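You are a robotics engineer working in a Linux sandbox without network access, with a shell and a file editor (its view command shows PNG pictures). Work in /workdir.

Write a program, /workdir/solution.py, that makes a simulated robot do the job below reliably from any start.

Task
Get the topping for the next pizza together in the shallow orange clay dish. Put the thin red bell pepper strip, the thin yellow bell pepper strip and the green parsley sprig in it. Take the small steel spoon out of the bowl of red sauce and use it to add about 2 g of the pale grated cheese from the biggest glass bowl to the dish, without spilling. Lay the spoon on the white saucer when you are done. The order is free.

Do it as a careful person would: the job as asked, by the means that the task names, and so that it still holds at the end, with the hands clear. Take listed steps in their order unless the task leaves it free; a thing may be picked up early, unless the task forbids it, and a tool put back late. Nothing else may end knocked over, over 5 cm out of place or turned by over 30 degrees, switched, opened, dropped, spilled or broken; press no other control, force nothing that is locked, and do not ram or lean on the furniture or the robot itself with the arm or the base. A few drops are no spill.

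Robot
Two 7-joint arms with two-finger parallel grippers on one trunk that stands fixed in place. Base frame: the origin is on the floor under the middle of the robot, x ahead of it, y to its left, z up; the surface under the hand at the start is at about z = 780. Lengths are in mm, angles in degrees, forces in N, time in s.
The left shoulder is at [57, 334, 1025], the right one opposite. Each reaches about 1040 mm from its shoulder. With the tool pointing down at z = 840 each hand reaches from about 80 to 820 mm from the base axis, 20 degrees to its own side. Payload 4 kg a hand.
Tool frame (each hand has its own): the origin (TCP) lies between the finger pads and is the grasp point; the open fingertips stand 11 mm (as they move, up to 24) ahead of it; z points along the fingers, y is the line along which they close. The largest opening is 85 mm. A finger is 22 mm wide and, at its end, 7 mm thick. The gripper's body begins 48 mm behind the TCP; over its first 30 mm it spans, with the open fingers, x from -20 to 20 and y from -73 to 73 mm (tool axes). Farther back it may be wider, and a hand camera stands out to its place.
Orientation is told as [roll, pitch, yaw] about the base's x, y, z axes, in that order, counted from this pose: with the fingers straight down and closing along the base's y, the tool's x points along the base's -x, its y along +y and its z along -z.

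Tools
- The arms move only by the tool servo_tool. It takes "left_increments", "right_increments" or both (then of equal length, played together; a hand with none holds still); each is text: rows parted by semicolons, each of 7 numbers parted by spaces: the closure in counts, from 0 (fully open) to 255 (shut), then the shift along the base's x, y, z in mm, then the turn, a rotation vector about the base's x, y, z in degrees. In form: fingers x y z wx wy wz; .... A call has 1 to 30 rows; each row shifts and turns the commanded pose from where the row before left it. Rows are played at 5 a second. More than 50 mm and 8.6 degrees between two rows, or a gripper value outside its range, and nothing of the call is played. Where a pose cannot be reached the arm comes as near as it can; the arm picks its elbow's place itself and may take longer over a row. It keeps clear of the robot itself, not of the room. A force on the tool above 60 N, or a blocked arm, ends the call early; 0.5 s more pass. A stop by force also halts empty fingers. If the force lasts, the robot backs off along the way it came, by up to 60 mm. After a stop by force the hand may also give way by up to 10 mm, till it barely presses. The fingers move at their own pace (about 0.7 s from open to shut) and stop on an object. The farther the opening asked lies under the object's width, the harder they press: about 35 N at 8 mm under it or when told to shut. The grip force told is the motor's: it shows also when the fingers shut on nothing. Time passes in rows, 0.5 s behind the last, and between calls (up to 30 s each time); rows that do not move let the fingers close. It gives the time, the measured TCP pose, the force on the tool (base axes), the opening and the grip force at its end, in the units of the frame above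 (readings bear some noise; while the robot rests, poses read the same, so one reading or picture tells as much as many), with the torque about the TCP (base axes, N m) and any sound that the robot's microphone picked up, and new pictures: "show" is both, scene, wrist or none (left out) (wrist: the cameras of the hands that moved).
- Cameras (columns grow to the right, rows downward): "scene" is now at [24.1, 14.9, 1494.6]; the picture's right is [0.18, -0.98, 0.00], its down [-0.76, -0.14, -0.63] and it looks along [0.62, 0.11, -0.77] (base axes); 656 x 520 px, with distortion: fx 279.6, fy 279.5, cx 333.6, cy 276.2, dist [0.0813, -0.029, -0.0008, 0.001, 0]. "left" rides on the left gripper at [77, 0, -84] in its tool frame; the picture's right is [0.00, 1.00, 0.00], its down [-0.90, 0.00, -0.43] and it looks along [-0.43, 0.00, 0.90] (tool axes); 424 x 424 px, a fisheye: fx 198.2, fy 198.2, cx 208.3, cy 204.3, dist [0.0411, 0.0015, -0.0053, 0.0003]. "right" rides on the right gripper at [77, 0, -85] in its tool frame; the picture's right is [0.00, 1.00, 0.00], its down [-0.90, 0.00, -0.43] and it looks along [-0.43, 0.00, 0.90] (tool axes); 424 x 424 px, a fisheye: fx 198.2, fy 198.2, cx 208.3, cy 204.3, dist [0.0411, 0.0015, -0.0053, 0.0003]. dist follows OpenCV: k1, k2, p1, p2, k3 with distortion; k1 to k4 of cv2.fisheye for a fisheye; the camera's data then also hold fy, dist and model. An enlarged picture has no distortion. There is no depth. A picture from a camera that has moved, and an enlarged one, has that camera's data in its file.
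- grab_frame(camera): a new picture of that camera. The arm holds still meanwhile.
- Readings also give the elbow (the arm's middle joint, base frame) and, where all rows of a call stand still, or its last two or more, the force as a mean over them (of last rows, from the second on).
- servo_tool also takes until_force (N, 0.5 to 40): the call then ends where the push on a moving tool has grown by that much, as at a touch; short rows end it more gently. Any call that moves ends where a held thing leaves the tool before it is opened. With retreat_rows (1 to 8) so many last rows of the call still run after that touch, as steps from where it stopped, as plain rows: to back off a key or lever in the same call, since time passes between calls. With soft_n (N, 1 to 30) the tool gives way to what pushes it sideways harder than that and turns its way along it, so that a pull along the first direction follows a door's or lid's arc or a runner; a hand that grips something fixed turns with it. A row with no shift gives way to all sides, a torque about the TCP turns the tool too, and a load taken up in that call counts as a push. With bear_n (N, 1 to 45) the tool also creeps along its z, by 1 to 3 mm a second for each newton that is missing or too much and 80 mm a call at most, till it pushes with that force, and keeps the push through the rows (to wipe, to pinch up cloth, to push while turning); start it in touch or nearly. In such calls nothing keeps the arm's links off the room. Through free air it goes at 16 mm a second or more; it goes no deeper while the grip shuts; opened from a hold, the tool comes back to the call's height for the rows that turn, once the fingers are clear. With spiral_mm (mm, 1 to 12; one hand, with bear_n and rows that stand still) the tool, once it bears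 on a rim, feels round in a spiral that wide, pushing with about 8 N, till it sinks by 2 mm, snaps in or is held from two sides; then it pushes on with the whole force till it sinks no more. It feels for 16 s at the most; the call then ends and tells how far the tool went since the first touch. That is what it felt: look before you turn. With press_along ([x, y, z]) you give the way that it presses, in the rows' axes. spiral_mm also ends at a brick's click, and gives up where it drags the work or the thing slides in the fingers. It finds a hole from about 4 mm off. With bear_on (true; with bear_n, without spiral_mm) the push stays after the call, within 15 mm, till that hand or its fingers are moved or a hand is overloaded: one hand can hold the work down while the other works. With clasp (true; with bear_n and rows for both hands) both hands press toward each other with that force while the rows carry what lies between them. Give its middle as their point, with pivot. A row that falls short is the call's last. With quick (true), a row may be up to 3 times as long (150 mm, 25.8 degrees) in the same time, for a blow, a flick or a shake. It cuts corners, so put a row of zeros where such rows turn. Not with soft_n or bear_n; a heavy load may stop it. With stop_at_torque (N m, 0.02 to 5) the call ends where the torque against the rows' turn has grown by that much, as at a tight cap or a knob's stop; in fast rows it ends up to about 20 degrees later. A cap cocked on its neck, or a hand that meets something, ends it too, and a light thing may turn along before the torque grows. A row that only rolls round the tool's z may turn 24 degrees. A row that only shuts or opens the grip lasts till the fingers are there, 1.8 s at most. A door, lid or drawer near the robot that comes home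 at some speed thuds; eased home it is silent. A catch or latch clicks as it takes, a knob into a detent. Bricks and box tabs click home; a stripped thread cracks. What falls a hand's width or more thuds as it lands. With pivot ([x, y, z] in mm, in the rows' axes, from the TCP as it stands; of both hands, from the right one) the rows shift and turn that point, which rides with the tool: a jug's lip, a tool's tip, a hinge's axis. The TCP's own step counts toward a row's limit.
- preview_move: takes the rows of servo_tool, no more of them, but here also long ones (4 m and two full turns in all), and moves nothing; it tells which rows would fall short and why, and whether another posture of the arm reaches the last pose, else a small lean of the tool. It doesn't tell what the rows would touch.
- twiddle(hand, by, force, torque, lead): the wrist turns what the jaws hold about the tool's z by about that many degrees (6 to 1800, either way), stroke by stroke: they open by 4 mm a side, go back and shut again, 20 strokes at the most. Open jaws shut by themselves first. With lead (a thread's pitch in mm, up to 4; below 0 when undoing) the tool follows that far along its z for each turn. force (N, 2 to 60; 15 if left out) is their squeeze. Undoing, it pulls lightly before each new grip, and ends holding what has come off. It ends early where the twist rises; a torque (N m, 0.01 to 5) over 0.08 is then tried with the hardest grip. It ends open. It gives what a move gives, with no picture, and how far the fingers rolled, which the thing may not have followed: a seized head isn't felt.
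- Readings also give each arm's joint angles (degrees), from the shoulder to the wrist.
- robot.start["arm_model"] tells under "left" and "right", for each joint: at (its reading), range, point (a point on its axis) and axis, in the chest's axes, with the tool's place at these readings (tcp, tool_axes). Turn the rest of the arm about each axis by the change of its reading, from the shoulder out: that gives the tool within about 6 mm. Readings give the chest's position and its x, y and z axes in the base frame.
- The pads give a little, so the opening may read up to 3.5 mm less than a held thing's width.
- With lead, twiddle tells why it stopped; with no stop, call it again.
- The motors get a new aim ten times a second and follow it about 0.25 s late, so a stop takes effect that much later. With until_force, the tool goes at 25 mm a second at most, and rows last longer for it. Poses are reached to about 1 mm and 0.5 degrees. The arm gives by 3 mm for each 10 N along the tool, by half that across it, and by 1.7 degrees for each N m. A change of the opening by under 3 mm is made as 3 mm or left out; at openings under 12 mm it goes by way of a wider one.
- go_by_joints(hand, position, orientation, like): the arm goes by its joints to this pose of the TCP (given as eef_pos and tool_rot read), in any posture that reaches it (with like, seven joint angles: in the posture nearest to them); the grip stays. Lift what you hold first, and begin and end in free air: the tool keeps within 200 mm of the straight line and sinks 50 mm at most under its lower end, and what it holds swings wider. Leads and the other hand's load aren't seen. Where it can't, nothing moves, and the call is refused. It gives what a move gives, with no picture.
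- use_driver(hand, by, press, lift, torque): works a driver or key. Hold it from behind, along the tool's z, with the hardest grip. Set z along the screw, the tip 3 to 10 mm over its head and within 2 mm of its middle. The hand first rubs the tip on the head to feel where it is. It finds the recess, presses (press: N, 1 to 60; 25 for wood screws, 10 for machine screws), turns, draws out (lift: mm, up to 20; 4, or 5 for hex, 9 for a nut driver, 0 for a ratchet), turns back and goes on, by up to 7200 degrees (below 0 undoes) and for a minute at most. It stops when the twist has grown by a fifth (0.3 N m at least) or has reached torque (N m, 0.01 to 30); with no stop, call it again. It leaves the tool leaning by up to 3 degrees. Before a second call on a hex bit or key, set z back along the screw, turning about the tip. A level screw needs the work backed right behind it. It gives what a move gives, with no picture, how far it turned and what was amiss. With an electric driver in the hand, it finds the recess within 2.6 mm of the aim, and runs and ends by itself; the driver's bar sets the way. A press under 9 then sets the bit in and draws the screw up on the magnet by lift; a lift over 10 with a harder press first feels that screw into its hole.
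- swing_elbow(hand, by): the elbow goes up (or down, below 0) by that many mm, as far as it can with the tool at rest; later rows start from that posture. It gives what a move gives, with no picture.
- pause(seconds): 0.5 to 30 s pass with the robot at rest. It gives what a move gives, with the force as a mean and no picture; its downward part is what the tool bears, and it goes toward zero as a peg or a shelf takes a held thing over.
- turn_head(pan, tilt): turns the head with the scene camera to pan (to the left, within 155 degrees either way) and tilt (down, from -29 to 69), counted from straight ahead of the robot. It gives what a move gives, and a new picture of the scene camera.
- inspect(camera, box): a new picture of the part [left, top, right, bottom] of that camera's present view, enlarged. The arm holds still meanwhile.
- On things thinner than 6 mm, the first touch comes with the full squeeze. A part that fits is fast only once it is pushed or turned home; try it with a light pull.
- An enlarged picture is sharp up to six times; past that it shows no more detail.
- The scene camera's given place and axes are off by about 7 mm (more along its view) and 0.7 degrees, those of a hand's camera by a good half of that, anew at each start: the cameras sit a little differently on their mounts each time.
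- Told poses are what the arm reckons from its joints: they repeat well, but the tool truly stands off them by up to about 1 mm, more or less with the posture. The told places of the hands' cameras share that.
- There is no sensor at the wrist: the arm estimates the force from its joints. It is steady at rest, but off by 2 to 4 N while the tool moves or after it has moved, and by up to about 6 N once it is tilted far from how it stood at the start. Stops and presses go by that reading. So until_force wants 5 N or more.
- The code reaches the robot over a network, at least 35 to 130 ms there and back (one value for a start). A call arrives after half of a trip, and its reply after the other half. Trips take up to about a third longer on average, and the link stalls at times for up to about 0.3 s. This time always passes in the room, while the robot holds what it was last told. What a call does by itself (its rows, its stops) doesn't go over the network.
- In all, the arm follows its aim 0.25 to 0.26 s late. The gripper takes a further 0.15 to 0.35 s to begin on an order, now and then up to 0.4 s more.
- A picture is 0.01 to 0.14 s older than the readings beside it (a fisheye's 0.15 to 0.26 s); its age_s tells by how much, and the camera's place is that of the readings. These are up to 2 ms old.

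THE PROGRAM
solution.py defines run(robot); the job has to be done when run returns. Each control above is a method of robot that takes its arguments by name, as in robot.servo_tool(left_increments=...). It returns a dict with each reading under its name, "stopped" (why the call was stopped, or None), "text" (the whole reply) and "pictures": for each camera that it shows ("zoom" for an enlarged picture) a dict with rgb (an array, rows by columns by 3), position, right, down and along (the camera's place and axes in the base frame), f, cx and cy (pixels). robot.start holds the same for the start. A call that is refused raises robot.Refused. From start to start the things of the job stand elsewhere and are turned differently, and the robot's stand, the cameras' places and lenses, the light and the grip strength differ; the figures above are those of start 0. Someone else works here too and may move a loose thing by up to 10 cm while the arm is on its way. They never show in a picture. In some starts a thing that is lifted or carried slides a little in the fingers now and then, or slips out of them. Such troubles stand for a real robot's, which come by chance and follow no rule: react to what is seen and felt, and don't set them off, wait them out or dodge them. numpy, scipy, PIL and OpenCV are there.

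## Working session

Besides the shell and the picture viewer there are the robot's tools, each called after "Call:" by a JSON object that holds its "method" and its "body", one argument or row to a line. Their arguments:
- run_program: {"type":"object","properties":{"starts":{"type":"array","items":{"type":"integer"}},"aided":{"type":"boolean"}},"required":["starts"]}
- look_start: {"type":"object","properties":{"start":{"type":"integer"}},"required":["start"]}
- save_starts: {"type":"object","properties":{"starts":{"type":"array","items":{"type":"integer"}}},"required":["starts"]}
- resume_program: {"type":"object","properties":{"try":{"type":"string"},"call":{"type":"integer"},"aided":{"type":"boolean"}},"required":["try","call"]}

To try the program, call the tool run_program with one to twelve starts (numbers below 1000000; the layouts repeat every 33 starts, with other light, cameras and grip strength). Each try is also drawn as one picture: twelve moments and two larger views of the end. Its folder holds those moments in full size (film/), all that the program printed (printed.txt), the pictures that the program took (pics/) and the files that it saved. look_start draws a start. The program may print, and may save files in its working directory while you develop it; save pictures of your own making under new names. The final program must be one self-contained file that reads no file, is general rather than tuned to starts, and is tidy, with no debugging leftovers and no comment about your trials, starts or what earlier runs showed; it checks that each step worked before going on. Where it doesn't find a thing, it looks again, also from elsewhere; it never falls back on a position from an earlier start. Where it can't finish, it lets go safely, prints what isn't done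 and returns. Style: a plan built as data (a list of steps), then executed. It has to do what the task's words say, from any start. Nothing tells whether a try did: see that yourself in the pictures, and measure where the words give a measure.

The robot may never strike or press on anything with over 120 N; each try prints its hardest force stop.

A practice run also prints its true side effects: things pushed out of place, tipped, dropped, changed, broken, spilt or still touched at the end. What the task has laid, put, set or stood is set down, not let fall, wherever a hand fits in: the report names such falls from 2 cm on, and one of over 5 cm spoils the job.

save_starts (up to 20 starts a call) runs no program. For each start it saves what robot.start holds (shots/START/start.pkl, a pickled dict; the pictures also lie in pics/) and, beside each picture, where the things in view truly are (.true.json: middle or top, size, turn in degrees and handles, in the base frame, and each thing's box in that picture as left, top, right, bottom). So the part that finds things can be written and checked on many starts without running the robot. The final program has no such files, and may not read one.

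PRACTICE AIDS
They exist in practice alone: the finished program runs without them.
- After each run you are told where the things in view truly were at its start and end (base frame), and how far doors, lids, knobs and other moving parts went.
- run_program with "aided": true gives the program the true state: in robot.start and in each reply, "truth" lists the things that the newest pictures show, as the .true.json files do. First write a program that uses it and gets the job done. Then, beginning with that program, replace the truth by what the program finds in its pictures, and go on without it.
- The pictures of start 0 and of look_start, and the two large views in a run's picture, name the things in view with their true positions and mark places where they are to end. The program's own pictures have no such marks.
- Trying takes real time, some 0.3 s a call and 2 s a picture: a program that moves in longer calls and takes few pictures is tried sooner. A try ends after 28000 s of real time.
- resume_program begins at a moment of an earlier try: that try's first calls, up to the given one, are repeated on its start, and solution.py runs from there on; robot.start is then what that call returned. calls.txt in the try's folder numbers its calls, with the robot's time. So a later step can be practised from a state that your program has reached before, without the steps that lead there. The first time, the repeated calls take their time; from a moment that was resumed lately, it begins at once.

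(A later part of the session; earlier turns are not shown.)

```bash
cd /workdir && ls && cat build.sh && wc -l dev/*.py
```

```text
__pycache__
build.sh
cv.py
dev
dmont.py
ed.py
fin.py
last.sh
lg.sh
mont.py
pics
runs
shots
solution.py
start0
summ.py
tri.py
#!/bin/bash
# build.sh [extra files in dev/]
cd /workdir/dev && cat p1_core.py p2_view.py p2_find.py p2_spoon.py p3_job.py "$@" > ../solution.py && python -m py_compile ../solution.py && wc -l ../solution.py
    67 dev/base.py
    22 dev/e1.py
    10 dev/e10.py
    11 dev/e11.py
    24 dev/e12.py
    26 dev/e13.py
    52 dev/e14.py
    29 dev/e15.py
    16 dev/e16.py
    18 dev/e17.py
    38 dev/e18.py
   107 dev/e19.py
    23 dev/e2.py
    13 dev/e20.py
    12 dev/e21.py
    15 dev/e22.py
    17 dev/e23.py
    24 dev/e24.py
    16 dev/e25.py
    12 dev/e25b.py
    12 dev/e25c.py
    15 dev/e25d.py
    18 dev/e3.py
    14 dev/e4.py
    12 dev/e5.py
    16 dev/e6.py
    31 dev/e7.py
    25 dev/e8.py
    13 dev/e9.py
    43 dev/kin.py
   245 dev/p1_core.py
   182 dev/p2_find.py
   107 dev/p2_spoon.py
    49 dev/p2_view.py
   550 dev/p3_job.py
  1175 dev/sol_048.py
    45 dev/vload.py
    40 dev/x_common.py
    22 dev/x_drop.py
    16 dev/x_face.py
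    23 dev/x_fake.py
    65 dev/x_log.py
     1 dev/x_par.py
  3271 total
```

```bash
cd /workdir && cat dev/p1_core.py dev/p2_view.py
```

```text
"""Gathers a pizza topping in the clay dish: 2 g of cheese by spoon, two pepper strips and parsley.

Lengths are in mm, angles in degrees, places in the robot's base frame.
"""
import math
from contextlib import suppress
from dataclasses import dataclass

import cv2
import numpy as np
from scipy.spatial.transform import Rotation

UP = np.array([0.0, 0.0, 1.0])
FINGERS_DOWN = np.diag([-1.0, 1.0, -1.0])
ELBOW_OUT = np.array([-20.0, 25.0, -60.0, 85.0, 22.0, 85.0, 140.0])


class Setback(Exception):
    """A step did not go as it should; it may be tried again."""


# ---------------------------------------------------------------- geometry

def heading(azimuth):
    return np.array([math.cos(math.radians(azimuth)), math.sin(math.radians(azimuth)), 0.0])


def bearing(vector):
    return math.degrees(math.atan2(vector[1], vector[0]))


def distance(first, second):
    """As seen from above."""
    return np.linalg.norm((np.asarray(first) - second)[..., :2], axis=-1)


def at_height(place, z):
    return np.array([place[0], place[1], z], float)


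def turn_by(vector):
    return Rotation.from_rotvec(vector, degrees=True).as_matrix()


def turn_between(first, second):
    return Rotation.from_matrix(second @ first.T).as_rotvec(degrees=True)


def tool_axes(azimuth, lean=0.0, roll=0.0):
    """The camera's side faces the azimuth, the fingers lean that way, and roll about themselves."""
    return turn_by(UP * (azimuth + 180)) @ turn_by([0, lean, 0]) @ FINGERS_DOWN @ turn_by(UP * roll)


@dataclass
class Pose:
    position: np.ndarray
    axes: np.ndarray

    @classmethod
    def placing(cls, point, target, axes):
        """The pose with these axes that brings a point of the tool frame to the target."""
        return cls(np.asarray(target, float) - axes @ point, axes)

    def to_base(self, point):
        return self.position + np.asarray(point) @ self.axes.T

    def to_tool(self, point):
        return (np.asarray(point) - self.position) @ self.axes

    def shifted(self, shift):
        return Pose(self.position + shift, self.axes)

    def at_height(self, z):
        return Pose(at_height(self.position, z), self.axes)


# ---------------------------------------------------------------- arms

class Linkage:
    """Foretells an arm's joint angles: the servo moves the joints as little as it can."""

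    def __init__(self, start, side):
        model, chest = start["arm_model"][side], np.array(start["chest position"])
        axes = np.array(start["chest axes"])
        self.angles, self.limits = np.array(model["at"]), np.array(model["range"])
        self.points = chest + np.array(model["point"]) @ axes
        self.hinges = np.array(model["axis"]) @ axes
        self.tool = Pose(chest + np.array(model["tcp"]) @ axes, (np.array(model["tool_axes"]) @ axes).T)
        self.home = self._chain(ELBOW_OUT)[0]

    def _chain(self, joints):
        turn, shift, hinges, points = np.eye(3), np.zeros(3), [], []
        turns = turn_by(self.hinges * (joints - self.angles)[:, None])
        for hinge, point, own in zip(self.hinges, self.points, turns):
            hinges.append(turn @ hinge)
            points.append(turn @ point + shift)
            shift, turn = shift + turn @ (point - own @ point), turn @ own
        return Pose(turn @ self.tool.position + shift, turn @ self.tool.axes), np.array(hinges), np.array(points)

    def follow(self, joints, poses):
        """The joints at the last pose, and the least room to a limit or a straight wrist on the way."""
        joints, room = np.array(joints, float), math.inf
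        for pose in poses:
            for _ in range(5):
                tool, hinges, points = self._chain(joints)
                miss = np.r_[(pose.position - tool.position) / 1000, np.radians(turn_between(tool.axes, pose.axes))]
                if np.linalg.norm(miss) < 0.002:
                    break
                rates = np.vstack([np.cross(hinges, tool.position - points).T / 1000, hinges.T])
                joints += np.degrees(rates.T @ np.linalg.solve(rates @ rates.T + 1e-4 * np.eye(6), miss))
            else:
                return joints, -90.0
            room = min(room, np.min(joints - self.limits[:, 0]), np.min(self.limits[:, 1] - joints),
                       joints[5], (points[3, 2] - 900) / 4)
        return joints, room


class Link:
    """Passes calls to the robot and keeps the newest readings."""

    def __init__(self, robot):
        self.robot, self.readings = robot, robot.start

    def call(self, control, **arguments):
        try:
            reply = getattr(self.robot, control)(**arguments)
        except self.robot.Refused as refusal:
            raise Setback(f"{control} was refused: {refusal}") from None
        if "left_eef_pos" in reply:
            self.readings = reply
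        return reply


class Arm:
    def __init__(self, link, side):
        self.link, self.side = link, side
        self.sign = 1 if side == "left" else -1
        self.linkage = Linkage(link.robot.start, side)
        self.shoulder = self.linkage.points[1]
        self.closure = 0

    def _reading(self, name):
        return self.link.readings[f"{self.side}_{name}"]

    @property
    def pose(self):
        turn = Rotation.from_euler("xyz", self._reading("tool_rot"), degrees=True).as_matrix()
        return Pose(np.array(self._reading("eef_pos"), float), turn @ FINGERS_DOWN)

    @property
    def joints(self):
        return np.array(self._reading("joint angles"))

    @property
    def width(self):
        return self._reading("grip_width")

    @property
    def holds(self):
        return self._reading("grip_force") > 1 and self.width > 0.8

    def _swing_and_yaw(self, axes):
        """Splits an orientation; the yaw is counted within the range that this wrist can turn through."""
        turn = axes @ FINGERS_DOWN
        _, _, z, w = Rotation.from_matrix(turn).as_quat()
        middle = 115 * self.sign
        yaw = (2 * math.degrees(math.atan2(z, w)) - middle + 180) % 360 - 180 + middle
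        return np.r_[turn_between(turn_by(UP * yaw), turn)[:2], yaw]

    def _between(self, first, poses, step, turn, pivot=np.zeros(3)):
        """Poses in even steps, with the pivot (tool frame) on straight lines."""
        steps = []
        for pose in poses:
            here, there = first.to_base(pivot), pose.to_base(pivot)
            angles, change = self._swing_and_yaw(first.axes), self._swing_and_yaw(pose.axes)
            change -= angles
            count = max(1, math.ceil(np.linalg.norm(there - here) / step), math.ceil(np.linalg.norm(change) / turn))
            for share in np.arange(1, count + 1) / count:
                x, y, yaw = angles + share * change
                axes = turn_by([x, y, 0]) @ turn_by(UP * yaw) @ FINGERS_DOWN
                steps.append(Pose.placing(pivot, here + share * (there - here), axes))
            first = pose
        return steps

    def posture(self, pose):
        """The joints at this pose with the elbow up and out."""
        yaw = self._swing_and_yaw(pose.axes)[2]
        upright = Pose(pose.position - 310 * (pose.axes[:, 2] + UP), turn_by(UP * yaw) @ FINGERS_DOWN)
        return self.linkage.follow(ELBOW_OUT, self._between(self.linkage.home, [upright, pose], 40, 10))[0]

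    def room(self, poses):
        """How far from its limits the arm stays through these poses."""
        steps = poses[:1] + self._between(poses[0], poses[1:], 40, 10)
        return self.linkage.follow(self.posture(poses[0]), steps)[1]

    def play(self, rows, **options):
        """Plays rows of shift and turn; tells why they were stopped, or None."""
        for first in range(0, len(rows), 30):
            text = "; ".join(f"{self.closure} " + " ".join(f"{value:.3f}" for value in row)
                             for row in rows[first:first + 30])
            stopped = self.link.call("servo_tool", **{f"{self.side}_increments": text}, **options)["stopped"]
            if stopped:
                return stopped
        return None

    def _rows(self, poses, step, turn, pivot):
        steps = [self.pose] + self._between(self.pose, poses, step, turn, pivot)
        return [np.r_[second.position - first.position, turn_between(first.axes, second.axes)]
                for first, second in zip(steps, steps[1:])]

    def move(self, *poses, step=35.0, turn=7.0, pivot=np.zeros(3), **options):
        """Goes through the poses, by at most so many mm and degrees a row."""
        stopped = self.play(self._rows(poses, step, turn, pivot), **options)
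        if stopped:
            raise Setback(f"the {self.side} arm was {stopped}")
        if (np.linalg.norm(self.pose.position - poses[-1].position) > 5
                or np.linalg.norm(turn_between(self.pose.axes, poses[-1].axes)) > 3):
            raise Setback(f"the {self.side} arm fell short of its aim")

    def feel(self, pose, step=1.5, force=6.0):
        """Creeps toward the pose; tells whether something was touched."""
        return self.play(self._rows([pose], step, 2.0, np.zeros(3)), until_force=force) is not None

    def adjust(self, pose):
        """Takes a pose nearby to a fraction of a millimetre."""
        for _ in range(3):
            if np.linalg.norm(self.pose.position - pose.position) > 0.3:
                self.play([np.r_[pose.position - self.pose.position, 0, 0, 0]])

    def set_opening(self, width):
        """The fingers go to this opening with the next move."""
        self.closure = round(255 * (1 - width / 85))

    def grip(self, width):
        self.set_opening(width)
        self.play(np.zeros((1, 6)))
        self.play(np.zeros((2, 6)))

    def settle_at(self, pose):
        """Takes this pose with the elbow up and out; the hand has to be well clear of everything."""
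        posture = self.posture(pose)
        if np.abs(posture - self.joints).max() > 20:
            orientation = Rotation.from_matrix(pose.axes @ FINGERS_DOWN).as_euler("xyz", degrees=True)
            self.link.call("go_by_joints", hand=self.side, position=pose.position.tolist(),
                           orientation=orientation.tolist(), like=posture.tolist())


# ---------------------------------------------------------------- pictures

class View:
    """A picture and the camera that took it."""

    def __init__(self, picture, shift=np.zeros(3)):
        self.picture = picture
        self.camera = Pose(np.array(picture["position"]) + shift,
                           np.array([picture["right"], picture["down"], picture["along"]]).T)

    def project(self, points):
        picture, k = self.picture, self.picture.get("dist")
        x, y, z = np.moveaxis(self.camera.to_tool(points), -1, 0)
        if picture.get("model") == "fisheye":
            side = np.hypot(x, y) + 1e-9
            scale = np.polyval([k[3], 0, k[2], 0, k[1], 0, k[0], 0, 1, 0], np.arctan2(side, z)) / side
        else:
            scale = 1 / np.maximum(z, 1e-6)
            if k is not None:
                scale = scale * np.polyval([k[4], k[1], k[0], 1], (x * x + y * y) * scale ** 2)
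        return np.stack([picture["cx"] + picture["f"] * x * scale,
                         picture["cy"] + picture.get("fy", picture["f"]) * y * scale], -1)

    def sample(self, points):
        """The CIELAB colours seen at a grid of points, and which of the points are in the picture."""
        pixels = self.project(points).clip(-9, 9999).astype(np.float32)
        rgb = self.picture["rgb"]
        seen = np.all((pixels >= 0) & (pixels <= np.array(rgb.shape[1::-1]) - 1), axis=-1)
        colours = cv2.remap(rgb, pixels, None, cv2.INTER_LINEAR, borderMode=cv2.BORDER_REPLICATE)
        return cv2.cvtColor(colours.astype(np.float32) / 255, cv2.COLOR_RGB2Lab), seen


class Chart:
    """A square of a plane as a view shows it; the plane is level unless axes are given."""

    def __init__(self, view, middle, reach, cell=1.0, axes=np.eye(3)):
        steps = np.arange(-round(reach / cell), round(reach / cell) + 1) * cell
        self.view, self.cell = view, cell
        self.offsets = np.stack(np.meshgrid(steps, steps, indexing="ij"), -1)
        self.points = middle + self.offsets @ axes.T[:2]
        lab, self.seen = view.sample(self.points)
        self.light, self.red, self.yellow = np.moveaxis(lab, -1, 0)
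        self.chroma = np.hypot(self.red, self.yellow)
        self.hue = np.degrees(np.arctan2(self.yellow, self.red))

    def blurred(self, image, width):
        return cv2.GaussianBlur(image, (0, 0), width / self.cell)
```

```bash
cd /workdir && cat dev/p2_find.py dev/p2_spoon.py
```

```text
# ---------------------------------------------------------------- finding things

def ramp(value, zero, one):
    return np.clip((value - zero) / (one - zero), 0, 1)


def peak(image):
    return np.unravel_index(image.argmax(), image.shape)


def hued(chart, low, high):
    return ramp(chart.hue, low - 3, low + 1) * ramp(chart.hue, high + 3, high - 1)


def clay_tint(chart):
    return hued(chart, 45, 80) * ramp(chart.light + chart.chroma, 80, 100) * ramp(chart.chroma, 16, 24)


def china_tint(chart):
    return ramp(chart.light, 62, 78) * ramp(chart.chroma, 16, 11)


def cheese_tint(chart):
    return ramp(chart.light, 45, 62) * ramp(chart.yellow - chart.red, 9, 16) * ramp(chart.chroma, 42, 33) \
        * hued(chart, 85, 150)


def sauce_tint(chart):
    grain = cv2.GaussianBlur(np.abs(chart.light - chart.blurred(chart.light, 4)), (0, 0), 2 / chart.cell)
    return hued(chart, 36, 47) * ramp(chart.chroma, 40, 52) * ramp(grain, 4, 1)


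VESSEL_FIT = 0.42


@dataclass(eq=False)
class Vessel:
    """A round vessel, known by a disc of one tint: its own face or what it holds."""
    name: str
    radius: float
    rim: float
    floor: float
    disc_radius: float
    disc_height: float
    tint: callable
    place: np.ndarray = None

    @property
    def bottom(self):
        return at_height(self.place, self.floor)

    def hides(self, view, points):
        """Which points of the table lie behind the vessel's mouth in this view."""
        eye = view.camera.position
        at_rim = eye + (points - eye) * (eye[2] - self.rim) / (eye[2] - points[..., 2:])
        return distance(at_rim, self.place) < self.radius + 3

    def spot(self, view, middle, reach):
        """Takes its place from the view; tells whether it is there to be seen."""
        place, fit = self.find(view, middle, reach)
        if fit > VESSEL_FIT:
            self.place = place
        return fit > VESSEL_FIT

    def find(self, view, middle, reach):
        """The middle of the best disc within reach of a point, and how well it fits, up to 1."""
        for cell in (3.0, 1.0):
            chart = Chart(view, at_height(middle, self.disc_height), reach + self.disc_radius + 16, cell)
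            span = round((self.disc_radius + 15) / cell)
            beyond = np.hypot(*np.mgrid[-span:span + 1, -span:span + 1]) * cell - self.disc_radius
            inside, ring = ramp(beyond, 0, -cell), ramp(beyond, 0, cell) * (beyond < 14)
            edge = inside * (beyond > -14)
            kernel = (inside / inside.sum() + edge / edge.sum()) / 2 - ring / ring.sum()
            fit = cv2.filter2D((self.tint(chart) * chart.seen).astype(np.float32), -1, kernel)
            fit[np.abs(chart.offsets).max(-1) > reach] = 0
            middle, reach = chart.points[peak(fit)], 5
        return middle, fit.max()


def make_vessels():
    return (Vessel("clay dish", 84, 806, 785, 83, 805, clay_tint),
            Vessel("saucer", 70, 797, 784, 69, 796, china_tint),
            Vessel("cheese bowl", 56, 833, 813, 46, 814, cheese_tint),
            Vessel("sauce bowl", 43, 818, 797, 31, 797, sauce_tint))


PAD = 6.9
FINGERTIP_EDGE = np.array([9.7, 0.0, 23.4])


def find_camera_shift(view, tool, opening):
    """How far a hand's camera sits from its told place, by the fingertips before a plain ground."""
    camera = tool.to_tool(view.camera.position)
    sight = (FINGERTIP_EDGE - camera) / np.linalg.norm(FINGERTIP_EDGE - camera)
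    across = np.cross([0, 1, 0], sight)
    chart = Chart(view, tool.to_base(FINGERTIP_EDGE), 32, 0.125, tool.axes @ np.c_[across, [0, 1, 0], sight])
    lab = np.dstack([chart.light, chart.red, chart.yellow])
    ground = np.median(lab[chart.seen & (chart.offsets[..., 0] > 12)], axis=0)
    fingers = (np.linalg.norm(lab - ground, axis=-1) > 32) & chart.seen & (np.abs(chart.offsets[..., 0]) < 15)
    rows = np.flatnonzero(fingers.sum(1) * chart.cell > 8)
    if len(rows) < 20:
        return None
    sideways = chart.offsets[rows[-12:-6]][fingers[rows[-12:-6]]][:, 1]
    left, right = sideways[sideways < sideways.mean()], sideways[sideways > sideways.mean()]
    scale = (opening + PAD) / (right.mean() - left.mean())
    edge = FINGERTIP_EDGE + across * chart.offsets[rows[-1], 0, 0] + [0, (left.mean() + right.mean()) / 2, 0]
    shift = FINGERTIP_EDGE - scale * (edge - camera) - camera
    return shift if np.linalg.norm(shift) < 25 else None


@dataclass
class Sighting:
    place: np.ndarray
    azimuth: float
    fit: float
    spots: np.ndarray = None

    def breadth(self, direction):
        return np.ptp(self.spots @ direction)


def reddish(chart):
    return hued(chart, 10, 55) * chart.chroma / 34


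def redder_than_clay(chart):
    return hued(chart, 10, 52) * (chart.red - 0.6 * chart.yellow) / 17


def yellowish(chart):
    return hued(chart, 60, 113) * chart.chroma / 36


def yellower_than_clay(chart):
    return hued(chart, 65, 113) * (chart.yellow - chart.red) / 28


def greenish(chart):
    return hued(chart, 113, 160) * -chart.red / 18


@dataclass(eq=False)
class Morsel:
    """A small thing: the tints (over 1 where it shows) that tell it from table and dish, and its size."""
    name: str
    on_table: callable
    in_dish: callable
    length: float
    width: float
    height: float
    opening: float
    tender: bool = False
    clay_coloured_side: bool = False

    def find(self, view, middle, reach, tint):
        """The patches of a tint near a point of the ground; one fits if it has the size and lies by itself."""
        chart = Chart(view, middle + UP * self.height / 2, reach + 25, 0.5)
        strength = (tint(chart) * chart.seen).astype(np.float32)
        tinted = strength > np.maximum(1, cv2.dilate(strength, np.ones((61, 61))) / 2)
        whole = cv2.morphologyEx(tinted.astype(np.uint8), cv2.MORPH_CLOSE, np.ones((7, 7)))
        crowd = cv2.boxFilter(whole.astype(np.float32), -1, (121, 121), normalize=False)
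        _, labels, boxes, centres = cv2.connectedComponentsWithStats(whole)
        sightings = []
        for label in np.flatnonzero(boxes[1:, cv2.CC_STAT_AREA] * chart.cell ** 2 > 30) + 1:
            spots = chart.points[labels == label]
            across, along = np.linalg.eigh(np.cov(spots.T[:2]))[1].T
            extent = np.percentile(spots[:, :2] @ np.c_[along, across], [1, 99], axis=0)
            place = at_height(np.c_[along, across] @ extent.mean(0), middle[2])
            misfit = np.log((np.ptp(extent, axis=0) + chart.cell) / [self.length, self.width + 1]) / [0.4, 0.55]
            alone = min(1, len(spots) / max(1, crowd[int(centres[label, 1]), int(centres[label, 0])]))
            if np.abs(place - middle).max() < reach:
                sightings.append(Sighting(place, bearing(along), alone * math.exp(-misfit @ misfit / 2), spots))
        return sightings


def make_morsels():
    return (Morsel("red pepper strip", reddish, redder_than_clay, length=23, width=6, height=5, opening=24,
                   clay_coloured_side=True),
            Morsel("yellow pepper strip", yellowish, yellower_than_clay, length=32, width=6, height=5, opening=24),
            Morsel("parsley sprig", greenish, greenish, length=19, width=16, height=8, opening=32, tender=True))


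HANDLE_PITCH = 24.0
HANDLE_END_HEIGHT = 830.0
HANDLE_END_RADIUS = 63.0
SHRED_AREA = 46.0
DISH_FLOOR_RADIUS = 42.0

# The handle is held by its faces, at 36 degrees to the fingers: the spoon's axes and bowl in the tool frame.
SPOON_IN_HAND = turn_by([0, -54, 0]) @ turn_by([-90, 0, 0])
SPOON_BOWL = np.array([42.8, -7.5, 75.6])
SPOON_TIP = 17.0


def spoon_axes(azimuth, pitch, roll=0.0):
    """x runs from the handle's end down toward the spoon's bowl, which opens toward z."""
    return turn_by(UP * azimuth) @ turn_by([0, pitch, 0]) @ turn_by([roll, 0, 0])


def find_handle(view, guesses, reach):
    """The end of a handle that sticks out of a bowl: a grey stripe near one of the guesses."""
    best = None
    for guess in guesses:
        chart = Chart(view, guess.place, reach + 32, 0.5, spoon_axes(guess.azimuth, HANDLE_PITCH))
        grey = chart.blurred(0.3 * chart.light - chart.red - 0.5 * chart.yellow, 0.5)
        stripe = ramp(grey - np.maximum(np.roll(grey, 13, 1), np.roll(grey, -13, 1)), 0, 12) * chart.seen
        along, across = np.mgrid[-60:61, -12:13] * chart.cell
        weight = np.exp(-(across / 2.5) ** 2) * np.where(along < 0, -1.0 * (along > -6), 1 + (along < 6))
        fit = cv2.filter2D(stripe.astype(np.float32), -1, weight / weight[weight > 0].sum())
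        fit[np.abs(chart.offsets).max(-1) > reach] = 0
        if best is None or fit.max() > best.fit:
            sight = chart.points[peak(fit)] - view.camera.position
            end = view.camera.position + sight * (HANDLE_END_HEIGHT - view.camera.position[2]) / sight[2]
            best = Sighting(end, guess.azimuth, fit.max())
    return best


def measure_slide(view, tool):
    """How far the held spoon's red tip stands beyond its place in a fresh grip."""
    chart = Chart(view, tool.to_base(SPOON_BOWL), 40, 0.5, tool.axes @ SPOON_IN_HAND[:, (0, 2, 1)])
    red = (hued(chart, 15, 48) * ramp(chart.chroma, 24, 36) > 0.5) & (np.abs(chart.offsets[..., 1]) < 10)
    _, labels, boxes, _ = cv2.connectedComponentsWithStats(red.astype(np.uint8))
    if len(boxes) < 2 or boxes[1:, cv2.CC_STAT_AREA].max() * chart.cell ** 2 < 40:
        return None
    return chart.offsets[labels == boxes[1:, cv2.CC_STAT_AREA].argmax() + 1][:, 0].max() - SPOON_TIP


def contrast_to_clay(view, dish):
    """A chart of the dish, and how the colour at each of its points differs from the bare clay's."""
    chart = Chart(view, dish.bottom + 2 * UP, 70, 0.33)
    lab = chart.blurred(np.dstack([chart.light, chart.red, chart.yellow]), 0.4)
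    clay = cv2.medianBlur(np.clip(lab * 2 + 20, 0, 255).astype(np.uint8), 151) / 2 - 10
    return chart, (lab - clay) * (np.linalg.norm(chart.offsets, axis=-1, keepdims=True) < 64)


def shows_dark_strip(view, dish):
    """A red strip with its flesh up has the clay's hue, and shows only as a darker bar."""
    chart, contrast = contrast_to_clay(view, dish)
    darker = np.clip(contrast @ [-0.7, 1, 0], -12, 12).astype(np.float32)
    offsets = np.moveaxis(np.mgrid[-30:31, -30:31], 0, -1) * chart.cell
    bars = ((np.abs(offsets @ turn_by(UP * azimuth)[:2, :2]) < (9, 2)).all(-1) for azimuth in range(0, 180, 15))
    return max(cv2.filter2D(darker, -1, bar / bar.sum()).max() for bar in bars) > 7.5


def find_bare_spot(view, dish, morsel):
    """Where, from the dish's middle, and which way round a thing has most room on the bare floor."""
    chart, contrast = contrast_to_clay(view, dish)
    radii = np.linalg.norm(chart.offsets, axis=-1)
    bare = (np.linalg.norm(chart.blurred(contrast, 0.7), axis=-1) < 10) & (radii < DISH_FLOOR_RADIUS)
    gaps = cv2.distanceTransform(bare.astype(np.uint8), cv2.DIST_L2, 5) * chart.cell - morsel.width / 2
    spots = []
    for azimuth in range(0, 180, 15):
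        axes = turn_by(UP * azimuth)[:2, :2]
        spine = np.outer(np.linspace(-0.5, 0.5, 7), axes[:, 0]) * (morsel.length - morsel.width) / chart.cell
        room = np.min([np.roll(gaps, shift, (0, 1)) for shift in spine.round().astype(int)], axis=0)
        finger_reach = np.linalg.norm(np.abs(chart.offsets @ axes) + (11, morsel.width / 2 + 12), axis=-1)
        merit = np.minimum(room, 5) - np.maximum(finger_reach - DISH_FLOOR_RADIUS - 2, 0) / 2 - radii / 20
        spots.append(Sighting(at_height(chart.offsets[peak(merit)], 0), azimuth, merit.max()))
    return max(spots, key=lambda spot: spot.fit)


def count_shreds(view, dish):
    """How many shreds of cheese lie in the dish, by the pale patches on the clay."""
    chart, contrast = contrast_to_clay(view, dish)
    paler = contrast @ [0.5, -1, -0.5]
    pale = paler > np.maximum(20, cv2.dilate(paler, np.ones((15, 15))) / 2)
    areas = cv2.connectedComponentsWithStats(pale.astype(np.uint8))[2][1:, cv2.CC_STAT_AREA] * chart.cell ** 2
    return int(np.round(areas / SHRED_AREA + 0.1).sum())


def gauge_load(empty, loaded, bowl):
    """About how many shreds lie on the spoon's bowl, from views of it clean and after scooping."""
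    before, after = (Chart(view, bowl, 45, 0.5) for view in (empty, loaded))
    sauce = before.blurred((hued(before, 20, 55) * ramp(before.chroma, 40, 50)).astype(np.float32), 8)
    sauce[np.abs(before.offsets).max(-1) > 18] = 0
    near = np.linalg.norm(before.offsets - before.offsets[peak(sauce)], axis=-1) < 26
    was_pale, is_pale = ((chart.light > 60) & (chart.red < 12) for chart in (before, after))
    new = near & is_pale & ~cv2.dilate(was_pale.astype(np.uint8), np.ones((3, 3))).astype(bool)
    area = cv2.morphologyEx(new.astype(np.uint8), cv2.MORPH_OPEN, np.ones((4, 4))).sum() * after.cell ** 2
    return round(area / SHRED_AREA + (area / 190) ** 2)


def shows_spoon(view, saucer):
    """Whether the spoon's bowl, red with sauce, lies well inside the saucer."""
    chart = Chart(view, saucer.bottom, saucer.radius)
    inside = np.linalg.norm(chart.offsets, axis=-1) < saucer.radius - 15
    return (hued(chart, 15, 60) * (chart.red > 12) * inside).sum() * chart.cell ** 2 > 300
```

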